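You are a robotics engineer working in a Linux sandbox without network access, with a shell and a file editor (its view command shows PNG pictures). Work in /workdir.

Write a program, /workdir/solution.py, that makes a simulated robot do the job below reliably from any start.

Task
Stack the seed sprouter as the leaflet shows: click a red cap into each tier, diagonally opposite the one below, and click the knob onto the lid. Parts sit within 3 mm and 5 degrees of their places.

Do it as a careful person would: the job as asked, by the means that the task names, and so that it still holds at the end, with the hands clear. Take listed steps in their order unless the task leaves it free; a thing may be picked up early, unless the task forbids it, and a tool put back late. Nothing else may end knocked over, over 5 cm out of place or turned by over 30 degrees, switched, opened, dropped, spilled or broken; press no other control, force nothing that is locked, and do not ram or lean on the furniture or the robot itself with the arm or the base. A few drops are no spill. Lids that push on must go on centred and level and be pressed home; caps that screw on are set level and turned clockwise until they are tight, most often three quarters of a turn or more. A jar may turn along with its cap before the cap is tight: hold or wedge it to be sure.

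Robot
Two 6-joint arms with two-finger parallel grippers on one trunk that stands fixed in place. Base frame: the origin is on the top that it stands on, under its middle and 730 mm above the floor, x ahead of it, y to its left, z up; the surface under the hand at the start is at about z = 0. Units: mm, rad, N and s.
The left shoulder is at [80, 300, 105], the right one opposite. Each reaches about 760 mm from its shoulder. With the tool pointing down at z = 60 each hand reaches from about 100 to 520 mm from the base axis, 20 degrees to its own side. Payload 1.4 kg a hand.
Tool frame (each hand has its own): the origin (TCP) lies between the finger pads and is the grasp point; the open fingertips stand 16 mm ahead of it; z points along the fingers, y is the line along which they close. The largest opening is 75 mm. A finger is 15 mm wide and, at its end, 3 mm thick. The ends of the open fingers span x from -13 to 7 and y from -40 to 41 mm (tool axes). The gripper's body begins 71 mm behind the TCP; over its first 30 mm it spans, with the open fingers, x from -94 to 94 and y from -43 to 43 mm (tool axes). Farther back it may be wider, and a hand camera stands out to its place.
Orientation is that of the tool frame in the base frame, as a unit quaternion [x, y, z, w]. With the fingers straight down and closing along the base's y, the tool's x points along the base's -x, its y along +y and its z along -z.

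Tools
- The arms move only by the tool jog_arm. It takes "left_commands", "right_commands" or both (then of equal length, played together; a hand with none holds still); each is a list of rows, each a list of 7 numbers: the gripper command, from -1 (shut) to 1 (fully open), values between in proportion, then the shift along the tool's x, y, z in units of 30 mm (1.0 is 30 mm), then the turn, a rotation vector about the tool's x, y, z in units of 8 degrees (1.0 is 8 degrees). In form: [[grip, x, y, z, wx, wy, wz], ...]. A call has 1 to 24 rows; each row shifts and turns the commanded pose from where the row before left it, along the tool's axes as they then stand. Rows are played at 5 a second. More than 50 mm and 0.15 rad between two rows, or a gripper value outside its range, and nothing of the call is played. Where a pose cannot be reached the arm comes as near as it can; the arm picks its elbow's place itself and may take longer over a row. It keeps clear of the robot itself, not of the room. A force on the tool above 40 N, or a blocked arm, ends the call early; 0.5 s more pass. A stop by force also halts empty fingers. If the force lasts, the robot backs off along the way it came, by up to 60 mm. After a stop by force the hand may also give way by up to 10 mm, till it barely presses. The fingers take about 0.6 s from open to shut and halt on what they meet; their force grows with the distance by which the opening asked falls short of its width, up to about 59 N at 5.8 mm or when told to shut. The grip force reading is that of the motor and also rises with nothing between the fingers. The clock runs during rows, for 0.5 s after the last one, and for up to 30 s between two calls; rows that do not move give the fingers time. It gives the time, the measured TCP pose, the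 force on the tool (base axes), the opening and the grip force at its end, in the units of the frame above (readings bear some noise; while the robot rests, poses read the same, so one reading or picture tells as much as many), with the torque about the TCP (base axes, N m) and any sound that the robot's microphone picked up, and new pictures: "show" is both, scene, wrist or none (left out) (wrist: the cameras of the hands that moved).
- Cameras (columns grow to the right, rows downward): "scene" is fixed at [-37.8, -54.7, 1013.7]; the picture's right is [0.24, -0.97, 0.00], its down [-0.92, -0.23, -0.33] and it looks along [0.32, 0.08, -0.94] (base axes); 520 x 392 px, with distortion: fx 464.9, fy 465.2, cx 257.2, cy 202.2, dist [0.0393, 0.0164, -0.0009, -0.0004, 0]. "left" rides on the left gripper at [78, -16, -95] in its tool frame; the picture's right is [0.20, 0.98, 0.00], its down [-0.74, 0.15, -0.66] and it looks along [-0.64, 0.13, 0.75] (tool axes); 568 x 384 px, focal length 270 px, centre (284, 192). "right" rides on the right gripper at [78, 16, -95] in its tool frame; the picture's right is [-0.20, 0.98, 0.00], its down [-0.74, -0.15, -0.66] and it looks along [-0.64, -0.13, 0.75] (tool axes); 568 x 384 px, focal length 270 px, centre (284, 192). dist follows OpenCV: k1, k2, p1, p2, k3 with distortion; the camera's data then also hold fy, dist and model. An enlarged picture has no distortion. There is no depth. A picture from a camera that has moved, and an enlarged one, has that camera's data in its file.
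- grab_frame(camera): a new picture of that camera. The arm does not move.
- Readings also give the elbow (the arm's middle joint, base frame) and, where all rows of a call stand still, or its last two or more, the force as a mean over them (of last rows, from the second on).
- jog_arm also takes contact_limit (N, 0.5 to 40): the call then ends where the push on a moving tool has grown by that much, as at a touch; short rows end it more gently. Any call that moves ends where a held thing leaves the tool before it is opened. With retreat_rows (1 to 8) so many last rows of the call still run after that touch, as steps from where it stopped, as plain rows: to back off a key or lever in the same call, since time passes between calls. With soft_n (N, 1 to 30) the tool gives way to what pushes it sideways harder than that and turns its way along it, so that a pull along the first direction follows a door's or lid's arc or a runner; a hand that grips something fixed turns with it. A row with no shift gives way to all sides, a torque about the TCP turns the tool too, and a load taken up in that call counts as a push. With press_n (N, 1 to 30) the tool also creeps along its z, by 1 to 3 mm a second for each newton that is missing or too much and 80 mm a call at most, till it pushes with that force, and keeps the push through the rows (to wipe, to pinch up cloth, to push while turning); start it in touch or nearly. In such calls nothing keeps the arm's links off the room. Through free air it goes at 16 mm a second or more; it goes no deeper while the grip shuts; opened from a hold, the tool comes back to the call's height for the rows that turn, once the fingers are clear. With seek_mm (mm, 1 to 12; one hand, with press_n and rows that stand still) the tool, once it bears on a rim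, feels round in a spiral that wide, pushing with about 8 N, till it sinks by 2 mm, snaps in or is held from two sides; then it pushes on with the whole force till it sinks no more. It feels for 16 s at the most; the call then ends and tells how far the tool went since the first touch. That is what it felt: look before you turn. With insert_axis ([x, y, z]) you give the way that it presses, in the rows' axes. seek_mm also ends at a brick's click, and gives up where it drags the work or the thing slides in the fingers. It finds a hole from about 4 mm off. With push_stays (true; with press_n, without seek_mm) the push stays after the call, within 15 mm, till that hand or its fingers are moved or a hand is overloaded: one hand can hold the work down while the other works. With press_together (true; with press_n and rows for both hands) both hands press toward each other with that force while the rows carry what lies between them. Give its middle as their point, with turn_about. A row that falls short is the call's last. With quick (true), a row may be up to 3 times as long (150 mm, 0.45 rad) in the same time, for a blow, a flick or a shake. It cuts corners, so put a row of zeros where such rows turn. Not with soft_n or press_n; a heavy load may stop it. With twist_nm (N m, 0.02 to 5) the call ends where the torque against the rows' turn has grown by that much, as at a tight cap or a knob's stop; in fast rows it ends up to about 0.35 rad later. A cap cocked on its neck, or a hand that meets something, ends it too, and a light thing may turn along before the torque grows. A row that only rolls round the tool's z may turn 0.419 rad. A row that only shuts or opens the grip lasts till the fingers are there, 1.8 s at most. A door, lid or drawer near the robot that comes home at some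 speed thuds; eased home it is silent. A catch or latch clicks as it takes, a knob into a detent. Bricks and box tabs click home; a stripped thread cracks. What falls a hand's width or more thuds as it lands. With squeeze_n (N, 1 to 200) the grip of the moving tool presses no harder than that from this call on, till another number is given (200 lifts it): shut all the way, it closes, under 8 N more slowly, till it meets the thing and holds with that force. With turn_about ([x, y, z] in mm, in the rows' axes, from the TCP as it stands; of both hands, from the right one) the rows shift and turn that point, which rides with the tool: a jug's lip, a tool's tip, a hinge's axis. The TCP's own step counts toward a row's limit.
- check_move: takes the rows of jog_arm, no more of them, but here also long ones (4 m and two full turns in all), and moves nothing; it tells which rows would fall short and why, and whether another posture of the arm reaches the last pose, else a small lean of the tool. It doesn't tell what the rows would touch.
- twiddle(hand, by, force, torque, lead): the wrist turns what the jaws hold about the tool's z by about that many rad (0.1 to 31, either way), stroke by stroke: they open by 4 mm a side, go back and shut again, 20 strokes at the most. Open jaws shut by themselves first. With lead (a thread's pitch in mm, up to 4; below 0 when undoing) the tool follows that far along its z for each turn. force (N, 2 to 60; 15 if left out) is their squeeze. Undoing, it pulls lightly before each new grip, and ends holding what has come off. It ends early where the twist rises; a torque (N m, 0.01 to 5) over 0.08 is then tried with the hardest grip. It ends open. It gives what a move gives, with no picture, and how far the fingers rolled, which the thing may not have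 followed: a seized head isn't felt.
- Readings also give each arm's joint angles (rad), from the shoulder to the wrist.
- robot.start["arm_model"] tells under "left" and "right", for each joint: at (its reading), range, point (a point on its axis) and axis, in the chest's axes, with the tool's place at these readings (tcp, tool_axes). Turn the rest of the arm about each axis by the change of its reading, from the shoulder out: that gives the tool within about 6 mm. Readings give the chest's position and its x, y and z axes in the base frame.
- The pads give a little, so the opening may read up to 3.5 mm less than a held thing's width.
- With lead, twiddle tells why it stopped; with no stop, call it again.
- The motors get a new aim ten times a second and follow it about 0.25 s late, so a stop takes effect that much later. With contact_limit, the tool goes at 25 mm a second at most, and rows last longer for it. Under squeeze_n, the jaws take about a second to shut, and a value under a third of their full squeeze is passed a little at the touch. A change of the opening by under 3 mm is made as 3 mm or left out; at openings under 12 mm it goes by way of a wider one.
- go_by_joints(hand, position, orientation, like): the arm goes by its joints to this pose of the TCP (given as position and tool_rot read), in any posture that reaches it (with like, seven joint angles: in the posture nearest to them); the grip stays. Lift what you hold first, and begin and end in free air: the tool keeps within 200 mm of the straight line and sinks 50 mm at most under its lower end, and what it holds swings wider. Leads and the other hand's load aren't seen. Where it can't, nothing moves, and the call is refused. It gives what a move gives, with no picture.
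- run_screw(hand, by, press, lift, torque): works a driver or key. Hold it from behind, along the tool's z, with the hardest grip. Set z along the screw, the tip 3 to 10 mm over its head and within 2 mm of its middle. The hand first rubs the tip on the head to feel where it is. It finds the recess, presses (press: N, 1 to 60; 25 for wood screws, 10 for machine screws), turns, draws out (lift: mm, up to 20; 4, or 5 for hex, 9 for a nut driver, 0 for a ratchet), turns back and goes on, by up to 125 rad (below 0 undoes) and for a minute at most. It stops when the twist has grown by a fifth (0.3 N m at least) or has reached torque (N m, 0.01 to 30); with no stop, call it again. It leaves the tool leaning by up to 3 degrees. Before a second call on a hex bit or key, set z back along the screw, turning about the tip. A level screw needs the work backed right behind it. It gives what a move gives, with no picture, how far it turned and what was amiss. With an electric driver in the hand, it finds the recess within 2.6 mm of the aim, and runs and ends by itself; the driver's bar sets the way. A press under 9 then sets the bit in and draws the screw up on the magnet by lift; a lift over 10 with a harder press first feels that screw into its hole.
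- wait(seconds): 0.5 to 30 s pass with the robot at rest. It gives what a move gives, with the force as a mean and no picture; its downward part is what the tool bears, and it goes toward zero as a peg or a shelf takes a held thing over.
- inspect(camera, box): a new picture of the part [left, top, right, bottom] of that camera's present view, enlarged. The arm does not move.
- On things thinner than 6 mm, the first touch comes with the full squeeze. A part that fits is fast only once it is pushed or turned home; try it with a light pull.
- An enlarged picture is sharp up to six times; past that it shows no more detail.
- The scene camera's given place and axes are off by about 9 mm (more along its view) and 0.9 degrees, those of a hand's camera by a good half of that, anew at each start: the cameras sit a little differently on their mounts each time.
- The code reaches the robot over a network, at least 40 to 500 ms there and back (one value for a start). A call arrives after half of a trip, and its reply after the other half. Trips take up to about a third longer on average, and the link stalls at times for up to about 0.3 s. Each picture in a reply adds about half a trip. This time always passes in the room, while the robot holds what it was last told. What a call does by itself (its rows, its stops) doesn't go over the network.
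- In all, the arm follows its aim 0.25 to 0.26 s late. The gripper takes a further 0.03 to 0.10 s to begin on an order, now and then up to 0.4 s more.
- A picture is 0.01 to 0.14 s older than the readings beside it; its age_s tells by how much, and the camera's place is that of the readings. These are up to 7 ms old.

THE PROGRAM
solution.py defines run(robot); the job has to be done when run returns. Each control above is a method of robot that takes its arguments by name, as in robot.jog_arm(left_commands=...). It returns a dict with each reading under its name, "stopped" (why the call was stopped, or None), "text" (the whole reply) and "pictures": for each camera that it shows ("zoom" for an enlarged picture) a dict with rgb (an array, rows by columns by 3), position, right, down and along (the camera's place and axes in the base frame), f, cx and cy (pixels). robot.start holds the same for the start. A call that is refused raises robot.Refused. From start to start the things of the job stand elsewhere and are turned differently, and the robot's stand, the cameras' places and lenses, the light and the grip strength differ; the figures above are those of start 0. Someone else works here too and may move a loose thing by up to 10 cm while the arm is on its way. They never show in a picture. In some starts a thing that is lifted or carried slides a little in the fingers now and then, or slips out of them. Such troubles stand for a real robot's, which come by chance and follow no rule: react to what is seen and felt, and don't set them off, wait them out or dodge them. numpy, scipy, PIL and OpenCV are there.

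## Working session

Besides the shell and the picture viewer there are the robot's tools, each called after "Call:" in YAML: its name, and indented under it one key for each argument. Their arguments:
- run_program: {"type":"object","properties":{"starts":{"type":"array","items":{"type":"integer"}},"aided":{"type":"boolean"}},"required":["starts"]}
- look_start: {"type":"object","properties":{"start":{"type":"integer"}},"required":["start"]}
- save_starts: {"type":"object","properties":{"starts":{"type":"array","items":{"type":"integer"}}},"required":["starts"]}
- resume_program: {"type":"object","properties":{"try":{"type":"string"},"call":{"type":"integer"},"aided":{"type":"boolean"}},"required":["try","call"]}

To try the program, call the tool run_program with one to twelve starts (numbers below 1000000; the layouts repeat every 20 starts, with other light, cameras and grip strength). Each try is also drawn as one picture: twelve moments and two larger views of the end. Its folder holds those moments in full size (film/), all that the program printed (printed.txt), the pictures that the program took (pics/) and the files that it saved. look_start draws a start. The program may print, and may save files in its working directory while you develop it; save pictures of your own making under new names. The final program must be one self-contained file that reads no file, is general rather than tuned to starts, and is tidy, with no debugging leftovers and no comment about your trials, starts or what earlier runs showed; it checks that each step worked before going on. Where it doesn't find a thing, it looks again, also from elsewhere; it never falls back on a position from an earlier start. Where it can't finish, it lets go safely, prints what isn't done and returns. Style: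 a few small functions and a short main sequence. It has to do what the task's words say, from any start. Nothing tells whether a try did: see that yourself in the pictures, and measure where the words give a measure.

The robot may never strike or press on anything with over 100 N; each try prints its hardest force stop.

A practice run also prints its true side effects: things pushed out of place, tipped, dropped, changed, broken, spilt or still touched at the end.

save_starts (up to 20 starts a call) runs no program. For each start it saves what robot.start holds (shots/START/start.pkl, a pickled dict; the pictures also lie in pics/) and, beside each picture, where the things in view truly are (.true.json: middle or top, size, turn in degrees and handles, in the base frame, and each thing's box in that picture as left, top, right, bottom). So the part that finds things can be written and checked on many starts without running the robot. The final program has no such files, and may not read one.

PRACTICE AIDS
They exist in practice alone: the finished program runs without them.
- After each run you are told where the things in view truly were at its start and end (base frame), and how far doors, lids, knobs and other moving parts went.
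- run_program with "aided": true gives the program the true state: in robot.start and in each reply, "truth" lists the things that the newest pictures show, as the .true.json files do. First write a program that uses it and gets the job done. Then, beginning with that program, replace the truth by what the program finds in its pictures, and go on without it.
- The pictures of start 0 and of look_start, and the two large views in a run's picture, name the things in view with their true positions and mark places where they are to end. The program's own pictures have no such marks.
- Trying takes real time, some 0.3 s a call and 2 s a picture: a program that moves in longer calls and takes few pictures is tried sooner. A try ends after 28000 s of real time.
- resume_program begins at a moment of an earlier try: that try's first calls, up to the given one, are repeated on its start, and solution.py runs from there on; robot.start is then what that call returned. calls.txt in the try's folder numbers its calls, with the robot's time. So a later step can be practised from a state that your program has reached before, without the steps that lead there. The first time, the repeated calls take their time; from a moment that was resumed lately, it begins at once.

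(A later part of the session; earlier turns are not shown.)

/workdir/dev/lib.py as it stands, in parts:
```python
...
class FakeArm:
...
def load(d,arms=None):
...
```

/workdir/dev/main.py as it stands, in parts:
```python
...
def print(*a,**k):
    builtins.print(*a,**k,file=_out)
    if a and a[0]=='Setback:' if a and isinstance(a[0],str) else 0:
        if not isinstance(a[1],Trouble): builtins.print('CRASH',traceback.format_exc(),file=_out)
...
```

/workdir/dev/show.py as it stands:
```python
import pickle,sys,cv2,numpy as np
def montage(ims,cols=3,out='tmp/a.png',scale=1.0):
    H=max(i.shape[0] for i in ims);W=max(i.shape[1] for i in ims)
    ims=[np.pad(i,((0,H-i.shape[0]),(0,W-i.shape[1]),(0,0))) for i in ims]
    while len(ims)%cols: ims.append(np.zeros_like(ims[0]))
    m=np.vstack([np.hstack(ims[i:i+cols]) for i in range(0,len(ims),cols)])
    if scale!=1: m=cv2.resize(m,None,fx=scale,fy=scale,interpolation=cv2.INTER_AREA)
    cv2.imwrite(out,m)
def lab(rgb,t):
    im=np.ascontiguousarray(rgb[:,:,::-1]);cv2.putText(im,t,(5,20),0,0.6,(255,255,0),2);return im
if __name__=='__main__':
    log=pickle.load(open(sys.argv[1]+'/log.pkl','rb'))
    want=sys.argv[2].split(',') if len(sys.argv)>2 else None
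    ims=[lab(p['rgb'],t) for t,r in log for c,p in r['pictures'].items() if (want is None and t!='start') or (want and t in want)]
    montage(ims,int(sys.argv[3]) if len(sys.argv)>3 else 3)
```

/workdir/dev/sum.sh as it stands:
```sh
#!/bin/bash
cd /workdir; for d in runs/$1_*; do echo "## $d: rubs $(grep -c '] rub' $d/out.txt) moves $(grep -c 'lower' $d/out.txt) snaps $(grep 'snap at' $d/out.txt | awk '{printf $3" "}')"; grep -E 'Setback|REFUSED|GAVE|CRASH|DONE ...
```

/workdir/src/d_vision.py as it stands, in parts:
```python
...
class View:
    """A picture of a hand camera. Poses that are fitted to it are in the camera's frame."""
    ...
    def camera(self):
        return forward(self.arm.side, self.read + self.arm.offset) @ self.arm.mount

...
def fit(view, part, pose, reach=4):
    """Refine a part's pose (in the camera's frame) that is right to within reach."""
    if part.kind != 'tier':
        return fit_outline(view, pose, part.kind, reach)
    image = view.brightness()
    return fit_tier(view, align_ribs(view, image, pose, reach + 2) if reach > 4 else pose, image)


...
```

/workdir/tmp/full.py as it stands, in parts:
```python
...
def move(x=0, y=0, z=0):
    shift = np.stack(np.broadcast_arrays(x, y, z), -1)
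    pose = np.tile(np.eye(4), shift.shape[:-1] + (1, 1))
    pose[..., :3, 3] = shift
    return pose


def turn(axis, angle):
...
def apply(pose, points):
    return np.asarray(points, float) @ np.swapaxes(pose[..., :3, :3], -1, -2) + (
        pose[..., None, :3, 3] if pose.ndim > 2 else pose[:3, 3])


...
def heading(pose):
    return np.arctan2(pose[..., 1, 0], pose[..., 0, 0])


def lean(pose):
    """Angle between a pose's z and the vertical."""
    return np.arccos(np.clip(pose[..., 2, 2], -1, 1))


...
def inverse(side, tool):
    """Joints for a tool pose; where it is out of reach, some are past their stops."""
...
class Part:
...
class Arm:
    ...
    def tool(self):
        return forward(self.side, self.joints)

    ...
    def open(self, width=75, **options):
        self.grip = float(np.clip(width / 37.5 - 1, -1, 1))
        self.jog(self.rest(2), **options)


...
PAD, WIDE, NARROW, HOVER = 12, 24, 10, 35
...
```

```bash
cd /workdir; cat src/d_vision.py | sed -n 1,215p
```

```text
# ---------------------------------------------------------------- measuring parts in a picture

FRAME, FOCAL, TABLE_GREEN = np.array([568, 384]), 270.3, np.array([0.84, 1, 0.84])
RIB_Z, RIB_PITCH, RIB_END, GAP_END, GAP_ROWS, NOZZLE_TOP = 5, 8, 48, 16, (24, 32), 20
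HOLES = np.array([[r * np.cos(a), r * np.sin(a), LID_TOP] for r in (30.2, 42.2) for a in np.arange(12) * pi / 6])


def ring(radius, z):
    angle = np.linspace(0, 2 * pi, 48, endpoint=False) + pi / 48
    return np.c_[radius * np.cos(angle), radius * np.sin(angle), np.full(48, z)]


def square(half, z):
    points = ring(CORNER, z)
    points[:, :2] += np.sign(points[:, :2]) * (half - CORNER)
    return points


SOLIDS = {      # convex pieces that make up a part's outline
    'base': [np.r_[square(HALF, 0), square(HALF, 50)]],
    'tier': [np.r_[square(HALF, 0), square(HALF, 44)]],
    'lid': [np.r_[square(HALF, FOOT), square(HALF, LID_TOP)]],
    'cap': [np.r_[ring(9, 0), ring(9, 20.5), ring(7.5, 22)]],
    'knob': [np.r_[ring(11, 0), ring(11, 15)], np.r_[ring(11, 14), ring(15, 17), ring(15, 24.5), ring(9.5, 28)]]}


def blur(image, sigma):
    return cv2.GaussianBlur(image, (0, 0), sigma)


class View:
    """A picture of a hand camera. Poses that are fitted to it are in the camera's frame."""

    def __init__(self, arm, picture):
        self.arm, self.read, self.width, self.held = arm, arm.read.copy(), arm.width, arm.held
        self.raw, self.f, self.centre = picture['rgb'], picture['f'], np.array([picture['cx'], picture['cy']])

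    @property
    def camera(self):
        return forward(self.arm.side, self.read + self.arm.offset) @ self.arm.mount

    @property
    def rgb(self):
        return self.raw.astype(np.float32) * self.arm.balance

    def pixels(self, points):
        return self.centre + self.f * points[..., :2] / np.maximum(points[..., 2:], 1)

    def ground(self, pixels, z):
        """Where these pixels' rays meet the level z."""
        camera, flat = self.camera, (np.asarray(pixels) - self.centre) / self.f
        rays = np.concatenate([flat, np.ones_like(flat[..., :1])], -1) @ camera[:3, :3].T
        return camera[:3, 3] + rays * (z - camera[2, 3]) / np.minimum(rays[..., 2:], -0.05)

    def sample(self, image, pixels):
        at = (pixels - 0.5).astype(np.float32)
        return cv2.remap(image, at[..., 0], at[..., 1], cv2.INTER_LINEAR, borderValue=[np.nan] * 3)

    def rectify(self, image, plane, half, step):
        x, y = np.meshgrid(*[np.arange(-half, half + step / 2, step)] * 2)
        return self.sample(image, self.pixels(apply(plane, np.stack([x, y, 0 * x], -1))))

    def cover(self, pieces):
        """Mask of convex pieces, given in the camera's frame."""
        mask = np.zeros(self.raw.shape[:2], np.uint8)
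        for points in pieces:
            hull = cv2.convexHull(np.clip(self.pixels(points) - 0.5, -4000, 4000).astype(np.float32))
            cv2.fillConvexPoly(mask, np.rint(hull * 8).astype(np.int32), 1, shift=3)
        return mask > 0

    def hand(self):
        """Mask of the gripper."""
        levels = [(16.5, -6, 1.5), (4, -15, 3.5), (-8, -29, 6.5), (-31, -58, 17), (-44, -94, 25), (-71, -94, 25)]
        pieces = [np.array([[x, side * (self.width / 2 + y), z] for z, far, thick in pair
                            for x in (far, 8) for y in (-0.7, thick + 1)])
                  for side in (-1, 1) for pair in zip(levels, levels[1:])]
        pieces.append(np.stack(grid([-94, 9], [-52, 52], [-56, -80]), -1))
        return self.cover([apply(inv(self.arm.mount), piece) for piece in pieces])

    def masked(self, image):
        return np.where(self.hand(), np.float32(np.nan), image.astype(np.float32))

    def brightness(self):
        return self.masked(self.rgb @ np.float32([0.1, 0.3, 0.6]))

    def colour(self, name):
        """Mask of the pixels that have this thing's colour."""
        rgb = blur(self.rgb, 0.7)
        hue, fullness, value = cv2.split(cv2.cvtColor(rgb, cv2.COLOR_RGB2HSV))
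        if name == 'cap':
            pale_red = (np.abs(hue - 177) > 169) & (fullness > 0.22) & (value > 60)
            return pale_red | (rgb @ np.float32([0.68, -2, 1]) > 6)
        if name in ('base', 'lid'):
            return (hue > 32) & (hue < 62) & (fullness > 0.27) & (value > 60)
        if name == 'table':
            return (hue > 70) & (hue < 160) & (fullness > 0.1) & (value > 35)
        if name == 'board':
            return (hue > 13) & (hue < 32) & (fullness > 0.2) & (value > 35)
        return (fullness < 0.2) & (rgb @ np.float32([0.5, -0.91, 0.5]) > 0) & (value > (135 if name == 'paper' else 75))


def solve(view, pose, points, pixels, normals, scale, prior=None):
    """Fit a pose so that model points fall on lines seen in the picture; gives the misses in mm too."""
    for _ in range(3):
        seen = apply(pose, points)
        miss = ((view.pixels(seen) - pixels) * normals).sum(1) * seen[:, 2] / view.f
        push = np.c_[normals, -(normals * seen[:, :2]).sum(1) / seen[:, 2]] @ pose[:3, :3]
        slope = np.c_[push, np.cross(points, push)]
        weighted = slope.T / (1 + (miss / scale) ** 2) ** 2
        matrix, vector = weighted @ slope + np.diag([0.03] * 3 + [0.1] * 3), weighted @ miss
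        if prior is not None:
            matrix += np.diag(prior[1])
            vector -= prior[1] * untwist(inv(pose) @ prior[0])
        pose = pose @ twist(-np.linalg.solve(matrix, vector))
    return pose, miss


def peaks(response, offsets):
    """Place and height of each row's peak."""
    response = np.nan_to_num(response, nan=-1e3)
    at = np.clip(response.argmax(1), 1, len(offsets) - 2)
    a, b, c = (response[np.arange(len(at)), at + i] for i in (-1, 0, 1))
    fine = np.clip(0.5 * (a - c) / np.minimum(a - 2 * b + c, -1e-9), -1, 1)
    return offsets[at] + fine * (offsets[1] - offsets[0]), np.where((b >= a) & (b >= c) & (a + c > -900), b, 0)


def rib_profiles(view, image, pose, points, across, reach, sideways):
    offsets = np.arange(-reach - 3, reach + 3.01, 0.2)
    line = points[:, None] + offsets[:, None] * across
    along = np.array([across[1], across[0], 0])
    mean = np.mean([view.sample(image, view.pixels(apply(pose, line + s * along))) for s in sideways], 0)
    return ndimage.gaussian_filter1d(mean, 2.5, axis=1), offsets[15:-15]


def ridges(view, image, pose, points, reach):
    """Offsets and strengths of the ribs near these points of a tier."""
    light, offsets = rib_profiles(view, image, pose, points, np.array([0, 1, 0]), reach, (-2, -1, 0, 1, 2))
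    before, after = light[:, 5:-25], light[:, 25:-5]
    return peaks(light[:, 15:-15] - 0.5 * (before + after) - 0.3 * np.abs(before - after), offsets)


def rib_marks(view, image, pose, reach):
    """Points of the ribs and of their ends, the pixels where they show, and the directions across."""
    rows = np.arange(-RIB_END, RIB_END + 1, RIB_PITCH)
    x, y = grid(np.arange(-44, 45, 8), rows)
    points = np.c_[x, y, 0 * x + RIB_Z][~((x > GAP_END) & np.isin(y, GAP_ROWS))]
    sets = [(points, np.array([0, 1, 0]), *ridges(view, image, pose, points, reach))]
    for way, ends in ((-1, 0 * rows - RIB_END), (1, np.where(np.isin(rows, GAP_ROWS), GAP_END, RIB_END))):
        points, across = np.c_[ends, rows, 0 * rows + RIB_Z], np.array([way, 0, 0])
        (on, offsets), (off, _) = (rib_profiles(view, image, pose, points, across, reach, s)
                                   for s in ((-0.4, 0, 0.4), (-2.5, 2.5)))
        sets.append((points, across, *peaks(-6 * np.gradient(on - off, axis=1)[:, 15:-15], offsets)))
    marks = []
    for points, across, offset, strength in sets:
        found = (points + offset[:, None] * across)[strength > 5]
        pixels = view.pixels(apply(pose, found))
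        along = view.pixels(apply(pose, found + 0.1 * across[[1, 0, 2]])) - pixels
        marks.append((points[strength > 5], pixels, along[:, ::-1] * [-1, 1] / norm(along, axis=1, keepdims=True)))
    return [np.concatenate(m) for m in zip(*marks)]


def bores(view, image, pose, half):
    """How clearly a nozzle's dark bore shows in its light ring, on a grid of 0.5 mm round a pose."""
    flat = blur(view.rectify(image, pose @ move(z=NOZZLE_TOP), half, 0.5), 1)
    rim = np.min([np.roll(flat, shift, (0, 1)) for shift in np.rint(ring(7.4, 0)[::6, :2]).astype(int)], 0)
    return blur(np.nan_to_num(rim - flat).clip(0, None), 1)


def nozzle_marks(view, image, pose, reach):
    """The nozzle's bore, if it shows near its place; it counts as several marks."""
    centre = pose @ move(*NOZZLE)
    seen = bores(view, image, centre, reach + 4)[8:-8, 8:-8]
    spot = np.array(ndimage.center_of_mass(np.maximum(seen - seen.max() / 2, 1e-9)))[::-1] / 2 - reach
    count = 6 * (seen.max() > 8)
    return (np.tile([*NOZZLE, NOZZLE_TOP], (2 * count, 1)),
            np.tile(view.pixels(apply(centre, [*spot, NOZZLE_TOP])), (2 * count, 1)), np.tile(np.eye(2), (count, 1)))


def rib_grid_shift(view, image, pose):
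    """The ribs repeat: the shift and the half turn that explain their pattern and the nozzle or its cap best."""
    x, y = grid(np.arange(-73, 74, 2), np.arange(-80, 81, RIB_PITCH))
    points = np.c_[x, y, 0 * x + RIB_Z]
    strength = ridges(view, image, pose, points, 0.8)[1]
    visible = ~np.isnan(view.sample(image, view.pixels(apply(pose, points))[None])[0])
    evidence = visible * np.clip(strength / max(np.percentile(strength[visible], 80), 5) - 0.4, -0.3, 0.3)
    along, across, half = grid(np.arange(-20, 21, 2), np.arange(-24, 25, RIB_PITCH), (0, pi))
    changes = move(along, across) @ turn('z', half)
    u, v, _ = np.moveaxis(np.rint(apply(inv(changes), points)), -1, 0)
    ribs = (np.abs(v) <= RIB_END) & (u > -RIB_END) & (u < np.where(np.isin(v, GAP_ROWS), GAP_END, RIB_END))
    red = np.nan_to_num(view.rectify(np.float32(view.colour('cap') & (not view.held)), pose @ move(z=26), 60, 0.5))
    landmark = np.maximum(ndimage.maximum_filter(bores(view, image, pose, 60), 7).clip(0, 24), 48 * blur(red, 10) - 24)
    columns, rows = np.rint(2 * (changes @ move(*NOZZLE))[:, :2, 3] + 120).astype(int).T
    return changes[(ribs @ evidence + landmark[rows, columns] - half - 0.05 * np.hypot(along, across)).argmax()]


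def fit_tier(view, pose, image):
    """A tier's pose from its ribs and its nozzle, and the share of them that fit."""
    for stage, (reach, scale) in enumerate(((3, 1.5), (2.5, 1), (2, 0.5), (3, 1), (2, 0.5), (1.2, 0.3), (1, 0.2))):
        marks = rib_marks(view, image, pose, reach)
        if len(marks[0]) < 30:
            return pose, 0
        if stage > 2:
            marks = [np.r_[m, n] for m, n in zip(marks, nozzle_marks(view, image, pose, 3))]
        pose, miss = solve(view, pose, *marks, scale)
        if stage == 2:
            pose = pose @ rib_grid_shift(view, image, pose)
    ends = (marks[0][:, 0] % RIB_PITCH == 0) | (marks[0][:, 2] > RIB_Z)
    return pose, (np.abs(miss) < 0.3).sum() / 180 * ((np.abs(miss[ends]) < 0.6).sum() > 6)


def align_ribs(view, image, pose, span=30):
    """Slide, lift and turn a rough pose until the rib pattern lines up."""
    x, y = np.meshgrid(*[np.arange(-56, 57)] * 2)
    pattern = np.float32(np.exp(-((y + 4) % RIB_PITCH - 4) ** 2 / 2.4) * (np.abs(x) < RIB_END) * (np.abs(y) < 52))
```

```bash
cd /workdir; sed -n 215,340p src/d_vision.py; grep -n "" runs/044_start118/calls.txt | sed -n 1,5p; wc -l runs/044_start118/calls.txt; ls runs/044_start118/pics | wc -l; cat runs/045_start118/printed.txt | cut -c1-250 | head -30; cat dev/pics.py
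```

```text
    pattern = np.float32(np.exp(-((y + 4) % RIB_PITCH - 4) ** 2 / 2.4) * (np.abs(x) < RIB_END) * (np.abs(y) < 52))
    best = (-1, pose)
    for lift, angle in zip(*grid(np.linspace(-0.7, 0.7, 5) * span, radians((-4, 0, 4)))):
        plane = pose @ move(z=RIB_Z + lift) @ turn('z', angle)
        flat = view.rectify(image, plane, 56 + span, 1)
        flat = np.nan_to_num(flat - blur(np.nan_to_num(flat, nan=120), 3)).clip(-12, 12)
        _, score, _, at = cv2.minMaxLoc(cv2.matchTemplate(flat, pattern - blur(pattern, 3), cv2.TM_CCORR))
        if score > best[0]:
            best = (score, plane @ move(at[0] - span, at[1] - span, -RIB_Z))
    return best[1]


def outline(view, pose, kind):
    """Model points along a part's silhouette, their pixels and the outward directions."""
    pieces = [(points, view.pixels(apply(pose, points)).astype(np.float32)) for points in SOLIDS[kind]]
    hulls = [cv2.convexHull(pixels, returnPoints=False).ravel() for _, pixels in pieces]
    found = []
    for i, ((points, pixels), hull) in enumerate(zip(pieces, hulls)):
        hull = np.r_[hull, hull[0]]
        edges = np.diff(pixels[hull], axis=0)
        length = np.r_[0, np.cumsum(norm(edges, axis=1) + 1e-6)]
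        at = (np.arange(120) + 0.5) / 120 * length[-1]
        spaced = np.stack([np.interp(at, length, c) for c in points[hull].T], -1)
        edge = edges[np.searchsorted(length, at) - 1]
        seen = view.pixels(apply(pose, spaced))
        others = [p[h] for j, ((_, p), h) in enumerate(zip(pieces, hulls)) if j != i]
        keep = [all(cv2.pointPolygonTest(o, tuple(p), True) < -1 for o in others) for p in seen]
        found.append((spaced[keep], seen[keep], (edge[:, ::-1] * [1, -1] / norm(edge, axis=1, keepdims=True))[keep]))
    return [np.concatenate(f) for f in zip(*found)]


def edge_marks(view, mask, rgb, pose, kind, reach, settled):
    """Where the part's colour ends in an edge near its silhouette; glare ends it without one.

    Once the pose has settled, a plain edge counts where the colour tells nothing."""
    points, pixels, normals = outline(view, pose, kind)
    blurred = max(2.5, 1.3 * view.f / max(pose[2, 3], 50))
    offsets = np.arange(-reach - blurred - 5, reach + blurred + 5, 0.5)
    line = pixels[:, None] + offsets[:, None] * normals[:, None]
    drop = -ndimage.gaussian_filter1d(view.sample(mask, line), 3, axis=1, order=1, truncate=2.5) * 7.5
    change = norm(ndimage.gaussian_filter1d(view.sample(rgb, line), 1.5, axis=1, order=1), axis=-1)

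    def edges_near(expected):
        return peaks(change * np.clip(2.5 - 2 * np.abs(offsets - expected) / blurred, 0, 1), offsets)

    end, strength = peaks(drop * (1 - 0.3 * np.abs(offsets) / offsets[-1]), offsets)
    (edge, sharpness), (plain_edge, plain_sharpness) = edges_near(end[:, None] + 0.3 * blurred), edges_near(0)
    coloured, visible = (strength > 0.45) & (sharpness > 3.5), np.isfinite(drop.sum(1))
    good = coloured | (settled & visible & (plain_sharpness > 2))
    found = pixels + np.where(coloured, edge, plain_edge)[:, None] * normals
    return points[good], found[good], normals[good], max(visible.sum(), 0.3 * len(points))


def hole_marks(view, pose, reach=4):
    """The lid's holes that show near their places, as two marks each."""
    x, y = grid(*[np.linspace(-reach, reach, 21)] * 2)
    pixels = view.pixels(apply(pose, HOLES[:, None] + np.c_[x, y, 0 * x]))
    red = view.sample(view.masked(blur(view.rgb[..., 0], 0.6)), pixels)
    dark = np.nan_to_num(1 - red / (np.median(red, 1, keepdims=True) + 1))
    weight = np.maximum(dark - dark.max(1, keepdims=True) / 2, 0)
    good = (dark.max(1) > 0.05) & (weight[:, np.hypot(x, y) > reach].max(1) == 0)
    centres = (weight[good, :, None] * pixels[good]).sum(1) / weight[good].sum(1, keepdims=True)
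    return np.repeat(HOLES[good], 2, 0), np.repeat(centres, 2, 0), np.tile(np.eye(2), (good.sum(), 1))


def fit_outline(view, pose, kind, reach):
    """An opaque part's pose from its silhouette, and the share of that which fits; a lid's holes count too."""
    mask, rgb = view.masked(view.colour(kind)), view.rgb
    per_mm, prior = view.f / max(pose[2, 3], 50), (pose, np.repeat([0.01, 100], 3))
    for stage, span in enumerate((reach, reach, reach / 2, reach / 2, 1.5, 1, 0.6)):
        *marks, count = edge_marks(view, mask, rgb, pose, kind, max(2, span * per_mm), stage > 3)
        edges = len(marks[0])
        if kind == 'lid' and span <= 4:
            marks = [np.r_[m, h] for m, h in zip(marks, hole_marks(view, pose))]
        if len(marks[0]) < 20:
            return pose, 0
        pose, miss = solve(view, pose, *marks, max(span / 2, 0.5 / per_mm), prior)
    fits = np.abs(miss) < max(0.35, 0.8 / per_mm)
    share = min(fits[:edges].sum() / count, 1)
    return pose, (share + min(fits[edges:].sum() / 32, 1)) / 2 if kind == 'lid' else share


def fit(view, part, pose, reach=4):
    """Refine a part's pose (in the camera's frame) that is right to within reach."""
    if part.kind != 'tier':
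        return fit_outline(view, pose, part.kind, reach)
    image = view.brightness()
    return fit_tier(view, align_ribs(view, image, pose, reach + 2) if reach > 4 else pose, image)


def axial(pose):
    """The same pose of a round part, turned about its axis so that y is level."""
    return move(*pose[:3, 3]) @ turn('z', np.arctan2(pose[1, 2], pose[0, 2])) @ turn('y', lean(pose))


def open_end(view, pose):
    """Whether the end face that a cap shows agrees with the pose (1) or not (-1); 0 if none shows well.

    The open end has a bore that is darker than the rim all the way round."""
    facing = pose[:3, 2] @ pose[:3, 3] / norm(pose[:3, 3])
    faces = pose @ move(*grid(*[np.linspace(-2, 2, 9)] * 2), HEIGHT['cap'] * (facing < 0))
    red = view.masked(blur(view.rgb[..., 0], 1))
    bore, rim = (view.sample(red, view.pixels(apply(faces, ring(radius, 0)))) for radius in (3.4, 5.6))
    if abs(facing) < 0.45 or np.isnan(rim + bore).mean(1).max() > 0.5:
        return 0
    return np.sign(facing * (np.nanpercentile(rim / (bore + 1), 25, axis=1).max() - 1.14))


AXES = (turn('z', angles(0, 360, 8))[:, None] @ turn('y', angles(0, 181, 7.5))).reshape(-1, 4, 4)


def match_axes(view, kind, place, mask):
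    """For each direction of a round part's axis: how badly its silhouette fits a patch, and its pose."""
    ways, camera = ring(1, 0)[::2, :2], view.camera
    poses = move(*place) @ AXES @ move(z=-HEIGHT[kind] / 2)
    middle = view.pixels(apply(inv(camera), place))
    seen = ((np.argwhere(mask)[:, ::-1] + 0.5 - middle) @ ways.T).max(0)
    model = ((view.pixels(apply(inv(camera) @ poses, np.concatenate(SOLIDS[kind])[::2])) - middle) @ ways.T).max(1)
    terms = np.concatenate([np.broadcast_to(ways, model.shape + (2,)), model[..., None]], -1)
    factors = np.linalg.pinv(terms) @ seen
    misses = (terms @ factors[..., None])[..., 0] - seen
    rays = np.c_[(middle + factors[:, :2] - view.centre) / view.f, np.ones(len(AXES))]
    poses[:, :3, 3] += apply(camera, rays * apply(inv(camera), place)[2] / factors[:, 2:]) - place
    return misses.std(1) / seen.mean(), poses
1:1 4.5 s jog_arm
2:2 10.1 s jog_arm
3:3 12.9 s jog_arm
4:4 13.3 s inspect
5:5 15.8 s jog_arm
8843 runs/044_start118/calls.txt
7458
{'right_position': None, 'right_tool_rot': None, 'right_width': None} 2.2
sprouter base [226.0, -363.0, 25.0] -23.0 0 [0.0, 50.0]
sprouting tier [302.0, -261.0, 142.0] 56.0 9 [109.0, 175.0]
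sprouting tier [226.0, -364.0, 65.0] 67.0 0 [43.0, 87.0]
sprouting tier [225.0, -365.0, 102.0] -113.0 0 [80.0, 124.0]
sprouter tray board [288.0, 123.0, 5.0] -94.0 0 [0.0, 10.0]
[332.6, -208.7, 195.5] [0.324, 0.931, 0.012, 0.167] 2.2 29.0
import cv2,numpy as np,os,sys,glob
d='runs/'+sys.argv[1];lo,hi=map(int,sys.argv[2:4]);cols=int(sys.argv[4]) if len(sys.argv)>4 else 3
calls=[int(l.split()[0]) for l in open(d+'/calls.txt') if 'inspect' in l]
files=sorted(glob.glob(d+'/pics/*_zoom.png'),key=lambda f:int(os.path.basename(f).split('_')[0]))
print(len(calls),len(files));ims=[]
for c,f in zip(calls,files):
    if lo<=c<=hi:
        print(c,os.path.basename(f),end='; ')
        im=cv2.resize(cv2.imread(f),(1500//cols,1014//cols));cv2.putText(im,str(c),(5,25),0,.9,(0,255,255),2);ims.append(im)
while len(ims)%cols: ims.append(np.zeros_like(ims[0]))
cv2.imwrite('tmp/a.png',np.vstack([np.hstack(ims[i:i+cols]) for i in range(0,len(ims),cols)]))
```

View /workdir/runs/044_start118/film.png

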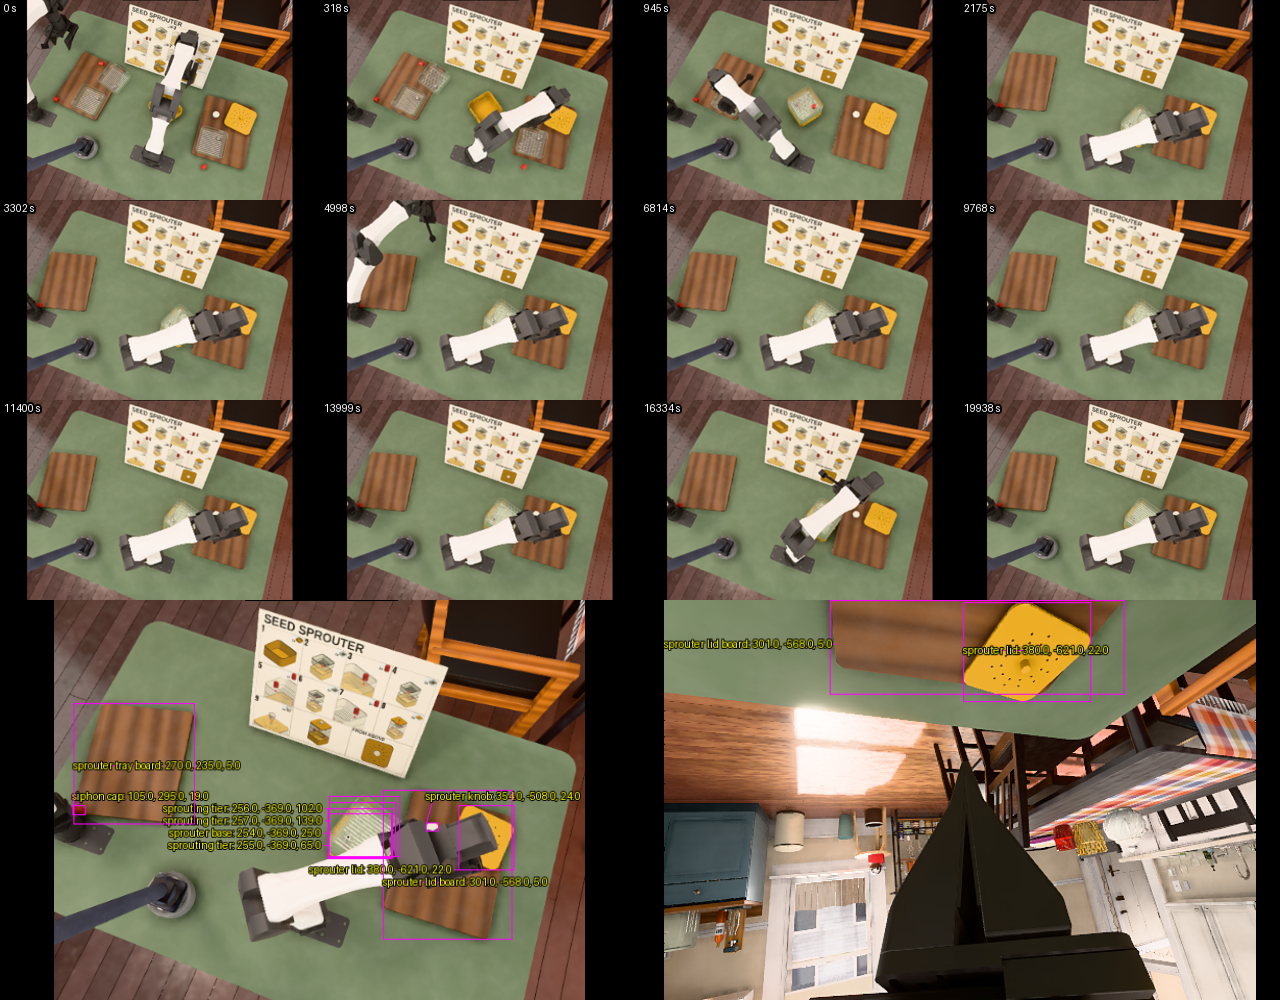

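```bash
cd /workdir; wc -l runs/045_start118/calls.txt; tail -3 runs/045_start118/calls.txt; N=$(tail -1 runs/045_start118/calls.txt | awk '{print $1}'); awk -v n=$N '$1>n-45 && $1<n+12' runs/044_start118/calls.txt | tr '\n' ';'; python dev/pics.py 044_start118 $((N-75)) $((N+3)) 3; cat dev/lib.py
```

```text
479 runs/045_start118/calls.txt
477 955.9 s grab_frame
478 956.4 s grab_frame
479 957.8 s wait
435 891.9 s go_by_joints;436 893.0 s go_by_joints;437 894.0 s go_by_joints;438 895.0 s go_by_joints;439 896.0 s go_by_joints;440 897.0 s go_by_joints;441 898.1 s go_by_joints;442 899.1 s go_by_joints;443 900.1 s go_by_joints;444 901.1 s go_by_joints;445 902.1 s go_by_joints;446 903.2 s go_by_joints;447 904.2 s go_by_joints;448 905.6 s jog_arm;449 906.6 s go_by_joints;450 907.7 s go_by_joints;451 908.7 s go_by_joints;452 909.9 s jog_arm;453 915.5 s jog_arm;454 916.8 s jog_arm;455 917.0 s inspect;456 918.5 s jog_arm;457 924.1 s jog_arm;458 928.8 s jog_arm;459 929.1 s inspect;460 930.4 s go_by_joints;461 931.4 s go_by_joints;462 932.4 s go_by_joints;463 933.5 s go_by_joints;464 934.5 s go_by_joints;465 935.6 s go_by_joints;466 936.6 s go_by_joints;467 937.5 s go_by_joints;468 938.5 s go_by_joints;469 939.5 s go_by_joints;470 941.9 s jog_arm;471 942.9 s go_by_joints;472 944.6 s go_by_joints;473 945.6 s go_by_joints;474 951.4 s jog_arm;475 955.2 s jog_arm;476 955.5 s inspect;477 957.5 s go_by_joints;478 958.6 s go_by_joints;479 963.3 s jog_arm;480 964.3 s go_by_joints;481 965.3 s go_by_joints;482 966.4 s go_by_joints;483 967.4 s go_by_joints;484 968.4 s go_by_joints;485 969.5 s go_by_joints;486 970.5 s go_by_joints;487 971.5 s go_by_joints;488 972.7 s go_by_joints;489 973.7 s go_by_joints;490 974.7 s go_by_joints;3726 3726
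409 458_zoom.png; 411 461_zoom.png; 414 464_zoom.png; 426 476_zoom.png; 427 477_zoom.png; 455 506_zoom.png; 459 510_zoom.png; 476 528_zoom.png; import sys,pickle,glob,os
sys.path+=['/workdir/dev']
src=''.join(open(f).read() for f in sorted(glob.glob('/workdir/src/*.py')))
open('/workdir/tmp/full.py','w').write(src)
exec(compile(src,'/workdir/tmp/full.py','exec'))
from show import montage,lab
np.set_printoptions(precision=2,suppress=True,linewidth=200)
def nominal_mount(side):
    import kin;return kin.cam_nom('left' if side>0 else 'right')
class FakeArm:
    def __init__(s,name):
        s.name=name;s.side=SIDES[name];s.offset=np.zeros(6);s.mount=s.told_mount=nominal_mount(s.side);s.balance=np.ones(3,np.float32);s.held=None
def load(d,arms=None):
    L=pickle.load(open(d+'/log.pkl','rb'));arms=arms or {n:FakeArm(n) for n in SIDES};V=[]
    for e in L:
        if 'pic' not in e: continue
        a=arms[e['arm']];a.read=e['read'];a.width=e['width']
        if 'offset' in e:
            a=FakeArm(e['arm']);a.__dict__.update({k:e[k] for k in('read','width','offset','mount','balance','tips')})
        a.held=e.get('held');v=View(a,e['pic']);v.tag=e['tag'];v.e=e;V.append(v)
    return L,arms,V
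def draw(v,T,kind,im=None,col=(255,0,255)):
    im=np.ascontiguousarray(v.raw[:,:,::-1]) if im is None else im
    if kind=='tier':
        for y in range(-48,49,8):
            for x in (-48,16 if y in GAP_ROWS else 48):
                p=v.pixels(apply(T,[x,y,RIB_Z]))-.5;cv2.circle(im,tuple(int(k) for k in np.clip(p,-3e3,3e3)*8),6,col,-1,cv2.LINE_AA,3)
    for p in outline(v,T,kind)[1]-.5: cv2.circle(im,tuple(int(k) for k in np.clip(p,-3e3,3e3)*8),4,col,-1,cv2.LINE_AA,3)
    return im
def offline(state):
    S=pickle.load(open(state,'rb'));world=World();world.__dict__.update(S['world']);arms=[]
    for d in S['parts']:
        p=Part(d['kind'],d['pose']);p.__dict__.update(d);world.parts.append(p)
    for d in S['arms']:
        a=Arm.__new__(Arm);a.__dict__.update(d);a.world=world;arms.append(a)
        if a.held is not None: a.held=world.parts[a.held]
    world.arms=arms;world.stack=[world.parts[i] for i in S.get('stack',[])]
    return world,arms
```

View /workdir/tmp/a.png

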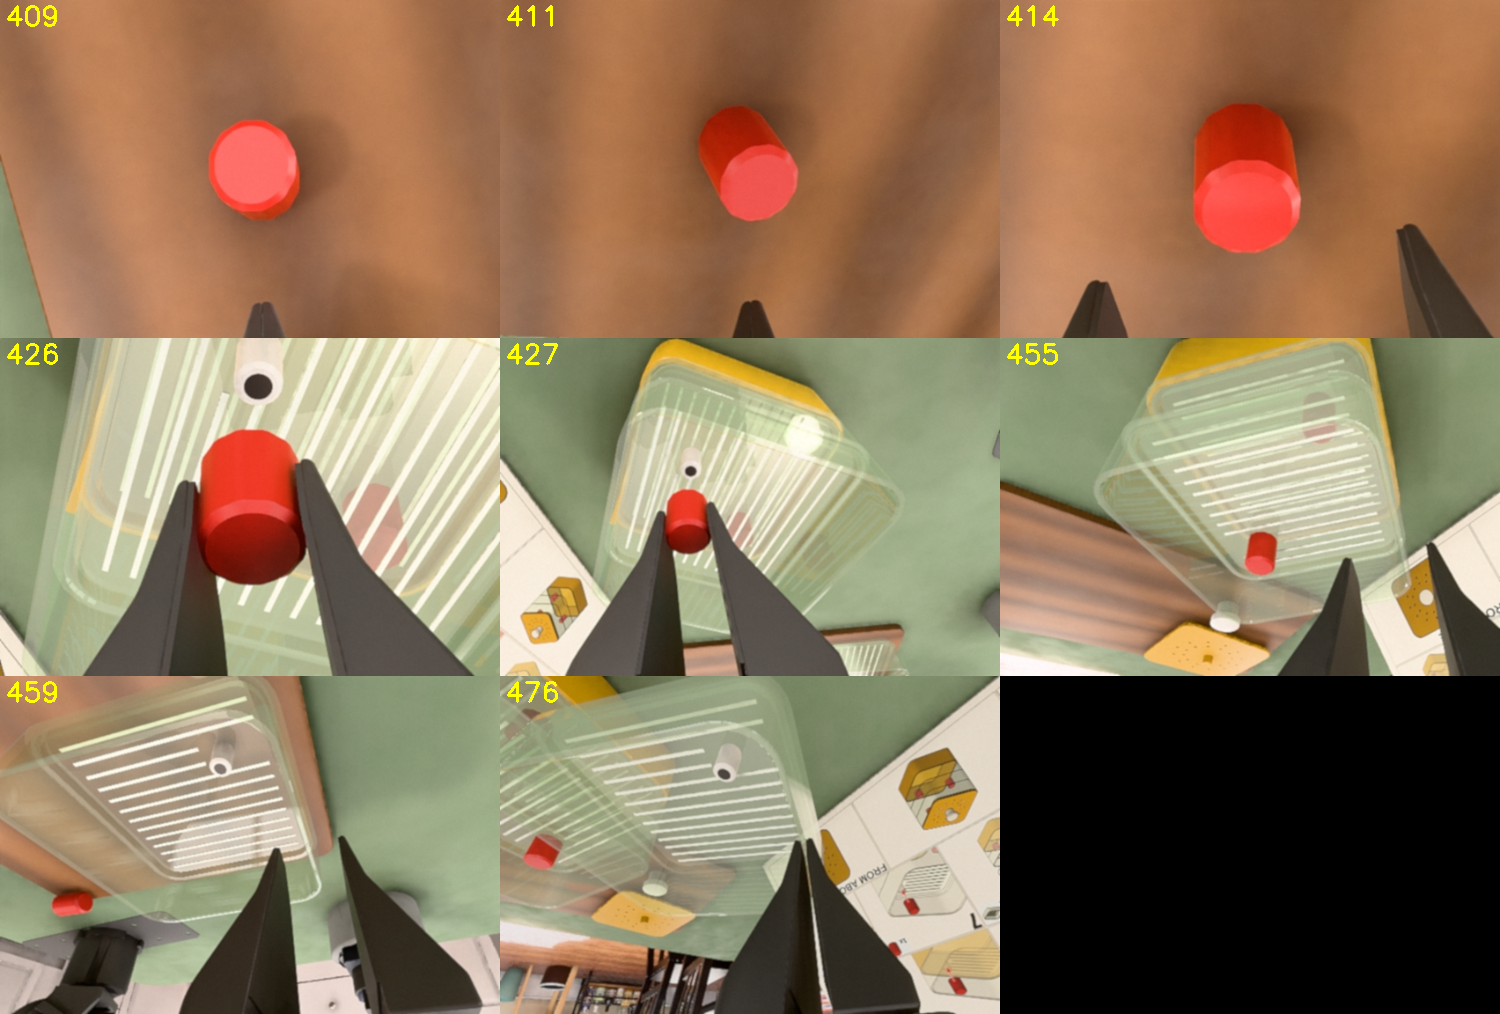

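```bash
cd /workdir; cp -r src tmp/src_bak6; cat > dev/e16.py <<'P'
exec(open('/workdir/dev/lib.py').read())
import json,time
d='runs/044_start118/pics/528_zoom'
j=json.load(open(d+'.json'));print({k:v for k,v in j.items() if k in('f','cx','cy','position')})
pic=dict(j,rgb=cv2.imread(d+'.png')[:,:,::-1].copy())
a=FakeArm('right');tool=move(332.6,-208.7,195.5);tool[:3,:3]=Rotation.from_quat([0.324,0.931,0.012,0.167]).as_matrix()
a.read=inverse(-1,tool);a.width=2.2;a.held=Part('tier',np.eye(4))
cam=move(*j['position']);cam[:3,:3]=np.c_[j['right'],j['down'],j['along']];a.mount=inv(tool)@cam
v=View(a,pic)
pad=apply(tool,[0,0,PAD]);y=tool[:3,1]
s=np.sign((np.array([302,-261,142])-pad)@y);c=pad+s*60.5*y;c[2]=pad[2]-26
base=move(*c)@turn('z',np.arctan2(y[1],y[0]))
for k in range(2):
  P0=base@turn('z',k*pi/2);hold=inv(tool)@P0;print('expected',P0[:3,3],np.degrees(heading(P0)))
  for sink in (0,12,24):
    for droop in (0,9,-9):
      t=time.process_time()
      g=move(z=-sink)@tool@move(z=PAD)@turn('x',radians(droop))@move(z=-PAD)@hold
      p,sh=fit(v,a.held,inv(v.camera)@g,8);p=v.camera@p
      print(sink,droop,'%.2f'%sh,apply(p,[0,0,22]),np.degrees([heading(p),lean(p)]),'%.2f s'%(time.process_time()-t))
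P
python dev/e16.py
```

```text
{'position': [255.4, -139.2, 263.4], 'f': 322.3, 'cx': 338.7, 'cy': 229.0}
expected [ 300.16 -257.51  158.17] 52.8002710938879
0 0 0.19 [ 296.69 -243.29  165.24] [43.48  6.95] 0.12 s
0 9 0.00 [ 285.83 -250.07  188.  ] [53.03  9.72] 0.10 s
0 -9 0.31 [ 292.12 -229.9   174.08] [51.48 13.07] 0.10 s
12 0 0.22 [ 300.73 -247.29  154.64] [46.17  1.82] 0.10 s
12 9 0.00 [ 275.69 -236.96  172.48] [47.34  7.6 ] 0.10 s
12 -9 0.96 [ 306.1  -246.65  148.04] [54.28 14.42] 0.10 s
24 0 0.22 [ 300.75 -247.32  154.58] [46.16  1.82] 0.09 s
24 9 0.19 [ 298.82 -246.09  160.47] [42.7  11.06] 0.10 s
24 -9 0.96 [ 306.1  -246.65  148.04] [54.28 14.42] 0.09 s
expected [ 300.16 -257.51  158.17] 142.80027109388791
0 0 0.00 [ 302.02 -269.67  180.75] [142.49   2.6 ] 0.04 s
0 9 0.00 [ 301.82 -262.6   196.84] [143.44   8.24] 0.04 s
0 -9 0.00 [ 303.8  -244.65  165.87] [141.54   8.58] 0.03 s
12 0 0.00 [ 287.36 -257.83  161.17] [142.8   0. ] 0.03 s
12 9 0.00 [ 258.6  -259.5   177.17] [-40.84   6.38] 0.08 s
12 -9 0.00 [ 291.46 -260.18  157.96] [141.54   8.58] 0.03 s
24 0 0.00 [ 295.52 -265.28  149.17] [142.8   0. ] 0.03 s
24 9 0.00 [ 258.81 -263.85  172.28] [-39.3   8.3] 0.08 s
24 -9 0.00 [ 308.96 -260.65  143.49] [140.49   8.07] 0.09 s
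```

```bash
cd /workdir; python - <<'P'
import glob,re,numpy as np
for kind in('tier','lid'):
    R=[];fails=[]
    for f in sorted(glob.glob('runs/03[0-8]_*/out.txt')+glob.glob('runs/02[5-9]_*/out.txt')):
        for l in open(f):
            if 'check_hold '+kind in l:
                m=re.search(r'\] check_hold \w+ share ([\d. ]+)\[([^\]]+)\]',l)
                if m: R.append((f.split('/')[1],*map(float,m.group(2).split()),max(map(float,m.group(1).split()))))
                else: fails.append((f.split('/')[1],l.strip()))
    A=np.array([r[1:] for r in R]);s=np.linalg.norm(A[:,:3],axis=1);a=np.linalg.norm(A[:,3:5],axis=1)
    print(kind,len(R),'shift pct',np.percentile(s,[50,75,90,95,99,100]).round(1),'tilt',np.percentile(a,[50,75,90,95,99,100]).round(1),'share',np.percentile(A[:,6],[0,1,5,50]))
    for i in np.argsort(-s)[:10]: print('  ',R[i])
    print(fails)
P
ls -d runs/*/ | cut -d/ -f2 | cut -d_ -f1 | uniq -c | tail -24 | tr '\n' ' '; df -h /workdir | tail -1
```

```text
tier 171 shift pct [0.9 1.7 3.4 5.2 7.  8.5] tilt [0.4 0.5 0.7 1.  2.1 2.6] share [0.54  0.704 0.765 0.89 ]
   ('026_start64', 5.0, -6.2, -2.9, -0.4, -0.5, 0.4, 0.75)
   ('028_start77', -0.1, -0.3, -7.2, 0.2, -2.6, -0.3, 0.89)
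   ('028_start74', 0.6, -0.5, -6.9, -0.3, 1.3, 0.4, 0.98)
   ('026_start66', -4.4, 3.6, 3.0, 1.7, -2.0, -0.6, 0.54)
   ('033_start89', -0.2, -0.4, -6.3, 0.0, -1.4, -0.5, 0.94)
   ('030_start59', -0.1, -0.5, -6.1, 0.3, -0.0, 0.1, 0.78)
   ('028_start79', 0.4, -0.1, -5.9, -1.0, 0.0, 0.2, 0.93)
   ('028_start79', 1.6, -0.2, -5.6, -0.8, 0.2, 0.1, 0.81)
   ('028_start62', 1.5, -0.3, -5.0, -1.0, -0.2, -0.2, 0.87)
   ('026_start64', 2.1, 0.9, -4.7, 0.1, 1.0, 0.2, 0.87)
[]
lid 45 shift pct [1.  1.3 1.7 1.8 3.8 5.3] tilt [0.3 0.4 0.4 0.5 0.8 1. ] share [0.6    0.6308 0.718  0.92  ]
   ('028_start75', 4.0, 3.4, 0.2, -0.2, -0.0, 1.4, 0.9)
   ('030_start52', 0.9, 1.6, -0.5, 0.2, -0.0, 0.2, 0.8)
   ('028_start71', 1.8, 0.4, 0.2, -0.3, -0.1, 0.2, 0.92)
   ('038_start81', 1.3, 1.1, -0.2, -0.1, -0.1, 0.2, 0.88)
   ('038_start90', 1.5, 0.4, -0.6, 0.1, -0.1, 0.1, 0.91)
   ('028_start62', 0.9, 1.3, -0.5, -0.0, -0.3, 0.0, 0.89)
   ('033_start80', 1.6, -0.3, 0.2, 0.0, 0.4, -0.6, 0.94)
   ('029_start46', 1.4, 0.2, -0.5, -0.1, -0.3, 0.1, 0.9)
   ('026_start66', 1.0, -1.0, 0.2, -0.2, -0.1, 0.4, 0.76)
   ('026_start64', 1.2, 0.7, -0.0, 0.1, -0.2, 0.1, 0.71)
[('026_start68', '[855 #123] check_hold lid share 0.21 None w 9.5'), ('026_start68', '[856 #124] check_hold lid share 0.19 None w 9.5')]
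      1 023       1 024       1 025      10 026       1 027      10 028       4 029       8 030       1 031       1 032      10 033       1 034       1 035       1 036       1 037      12 038      10 039       2 040       1 041       1 042       1 043      12 044       1 045       1 046 /dev/vda        252G   12G   70G  15% /
```

```bash
cd /workdir; dev/sum.sh 038 130 8; for d in runs/039_* runs/044_*; do echo "$d: $(grep -c Setback $d/printed.txt) $(tail -1 $d/printed.txt | cut -c1-60) $(tail -1 $d/calls.txt)"; done
```

```text
## runs/038_start107: rubs 0 moves 11 snaps 17 17 20 26 
DONE calls 660 cpu 50
END b(0,0,25;0/0) t(-1,0,65;90/0) t(0,0,102;270/0) t(0,0,139;90/0) l(0,0,166;180/0) k(0,0,179;221/0)
## runs/038_start81: rubs 1 moves 12 snaps 20 17 26 17 
DONE calls 691 cpu 47
END b(0,0,25;0/0) t(-1,-1,65;0/0) t(-1,-1,102;180/0) c(-33,-25,132;212/0) t(-1,-2,139;0/0) l(-1,-2,166;90/0) k(-1,-2,179;66/0)
## runs/038_start90: rubs 1 moves 12 snaps 17 26 14 17 
DONE calls 694 cpu 39
END b(0,0,25;0/0) t(0,-1,65;0/0) c(-21,-34,95;226/0) t(0,-1,102;180/0) t(0,0,139;0/0) l(-1,0,166;270/0) k(-1,0,179;335/0)
## runs/038_start91: rubs 1 moves 12 snaps 23 14 23 26 
DONE calls 667 cpu 42
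END b(0,0,25;0/0) t(0,0,65;91/0) t(0,0,102;271/0) t(-1,-1,139;91/0) l(-2,-1,166;2/0) k(-2,-1,179;7/0)
## runs/038_start92: rubs 2 moves 16 snaps 20 14 26 14 
  [call 334 jog_arm says: stopped in row 4 (left hand): the held thing left the tool; the commanded pose is now the measured one ]
Setback: the left arm stopped on its way: stopped in row 4 (left hand): the held thing left the tool; the commanded pose is now th
Setback: the cap has moved
Setback: the left hand does not get to its place
Setback: the cap is not where it was
  [call 642 jog_arm says: stopped in row 7 (left hand): the held thing left the tool; the commanded pose is now the measured one ]
Setback: the left arm stopped on its way: stopped in row 7 (left hand): the held thing left the tool; the commanded pose is now th
Setback: the tier is not where it was
## runs/038_start93: rubs 3 moves 12 snaps 17 23 17 23 
  [call 677 jog_arm says: heard: thud | stopped in row 22 (right hand): the held thing left the tool; the commanded pose is now th
Setback: the right arm stopped on its way: stopped in row 22 (right hand): the held thing left the tool; the commanded pose is now
  [684 #104] examine knob False [ 372.6 -199.1   19. ] lean 0 yaw -5 ([268.0, -202.0, 14.0], 152.0, 0, [0.0, 28.0])
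DONE calls 769 cpu 46
END b(0,0,25;0/0) t(0,-1,65;270/0) t(-1,-1,102;90/0) c(2,39,132;12/0) t(-1,0,139;270/0) l(-1,0,166;90/0) k(-1,0,179;20/0)
## runs/038_start94: rubs 4 moves 19 snaps 14 26 17 26 
Setback: the cap is not where it was
  [296 #75] examine cap False [323.2  95.1  11.4] lean 1 yaw 130 ([242.0, 91.0, 11.0], -161.0, 0, [0.0, 22.0])
Setback: the cap does not click
DONE calls 1009 cpu 86
END b(0,0,25;0/0) c(39,6,58;225/0) t(0,0,65;90/0) t(-1,0,102;270/0) t(-1,-1,139;90/0) l(-1,0,166;0/0) k(-1,0,179;237/0)
## runs/038_start95: rubs 2 moves 8 snaps 14 20 
  [call 227 jog_arm says: stopped in row 13 (left hand): the held thing left the tool; the commanded pose is now the measured one 
Setback: the left arm stopped on its way: stopped in row 13 (left hand): the held thing left the tool; the commanded pose is now t
Setback: the tier is not where it was
  [551 #91] examine tier False [487.3 313.2  25.2] lean 9 yaw -11 ([511.0, 310.0, 29.0], -2.0, 7, [-1.0, 59.0])
  [call 569 jog_arm says: stopped in row 10 (left hand): the held thing left the tool; the commanded pose is now the measured one 
Setback: the left arm stopped on its way: stopped in row 10 (left hand): the held thing left the tool; the commanded pose is now t
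Setback: there is no way to grip a cap
Setback: there is no way to grip a cap
## runs/038_start96: rubs 1 moves 15 snaps 17 14 20 23 
  [call 193 jog_arm says: stopped in row 4 (left hand): the held thing left the tool; the commanded pose is now the measured one ]
Setback: the left arm stopped on its way: stopped in row 4 (left hand): the held thing left the tool; the commanded pose is now th
  [200 #67] examine tier False [444.5 269.4  27. ] lean 0 yaw 98 ([466.0, 314.0, 32.0], 108.0, 0, [10.0, 54.0])
  [call 255 jog_arm says: stopped in row 22 (right hand): the held thing left the tool; the commanded pose is now the measured one
Setback: the right arm stopped on its way: stopped in row 22 (right hand): the held thing left the tool; the commanded pose is now
  [call 374 jog_arm says: stopped in row 17 (left hand): the held thing left the tool; the commanded pose is now the measured one 
Setback: the left arm stopped on its way: stopped in row 17 (left hand): the held thing left the tool; the commanded pose is now t
  [381 #87] examine tier False [274.8 206.6  27. ] lean 0 yaw -21 ([269.0, 216.0, 32.0], -12.0, 0, [10.0, 54.0])
## runs/038_start97: rubs 1 moves 14 snaps 23 23 20 23 
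DONE calls 768 cpu 43
END b(0,0,25;0/0) c(14,36,58;336/0) t(-1,0,65;90/0) c(-16,-37,95;40/0) t(-1,0,102;271/0) t(-1,0,139;91/0) l(-1,0,166;91/0) k(-1,0,
## runs/038_start98: rubs 0 moves 12 snaps 17 23 20 17 
DONE calls 694 cpu 54
END b(0,0,25;0/0) t(-1,0,65;90/0) c(5,-38,95;130/0) t(-1,1,102;270/0) t(-1,1,139;90/0) l(-1,1,166;90/0) k(-1,1,179;46/0)
## runs/038_start99: rubs 1 moves 13 snaps 20 17 23 17 
DONE calls 728 cpu 55
END b(0,0,25;0/0) c(-14,36,58;107/0) t(0,-1,65;180/0) t(0,0,102;0/0) t(0,-1,139;180/0) l(-1,0,166;0/0) k(-1,0,179;326/0)
runs/039_start100: 24 Not done, still to be stacked: cap, lid, knob 1803 4008.5 s jog_arm
runs/039_start101: 0 The sprouter is stacked. 697 1305.2 s jog_arm
runs/039_start102: 0 The sprouter is stacked. 769 1240.0 s jog_arm
runs/039_start103: 1 The sprouter is stacked. 791 1503.2 s jog_arm
runs/039_start104: 0 The sprouter is stacked. 913 1468.6 s jog_arm
runs/039_start105: 1 The sprouter is stacked. 757 1206.3 s jog_arm
runs/039_start106: 0 The sprouter is stacked. 757 1379.0 s jog_arm
runs/039_start108: 6 The sprouter is stacked. 994 1632.7 s jog_arm
runs/039_start109: 0 The sprouter is stacked. 733 1219.2 s jog_arm
runs/039_start115: 0 The sprouter is stacked. 694 1155.9 s jog_arm
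runs/044_start110: 0 The sprouter is stacked. 678 1164.5 s jog_arm
runs/044_start111: 2 The sprouter is stacked. 865 1598.4 s jog_arm
runs/044_start112: 1 The sprouter is stacked. 738 1257.6 s jog_arm
runs/044_start113: 0 The sprouter is stacked. 685 1109.6 s jog_arm
runs/044_start114: 1 The sprouter is stacked. 883 1435.0 s jog_arm
runs/044_start116: 1 The sprouter is stacked. 777 1348.4 s jog_arm
runs/044_start117: 0 The sprouter is stacked. 795 1232.8 s jog_arm
runs/044_start118: 40 Not done, still to be stacked: cap, lid, knob 8843 19937.9 s jog_arm
runs/044_start119: 0 The sprouter is stacked. 758 1165.7 s jog_arm
runs/044_start120: 1 The sprouter is stacked. 812 1434.3 s jog_arm
runs/044_start127: 2 The sprouter is stacked. 863 1682.9 s jog_arm
runs/044_start128: 2 The sprouter is stacked. 784 1335.6 s jog_arm
```

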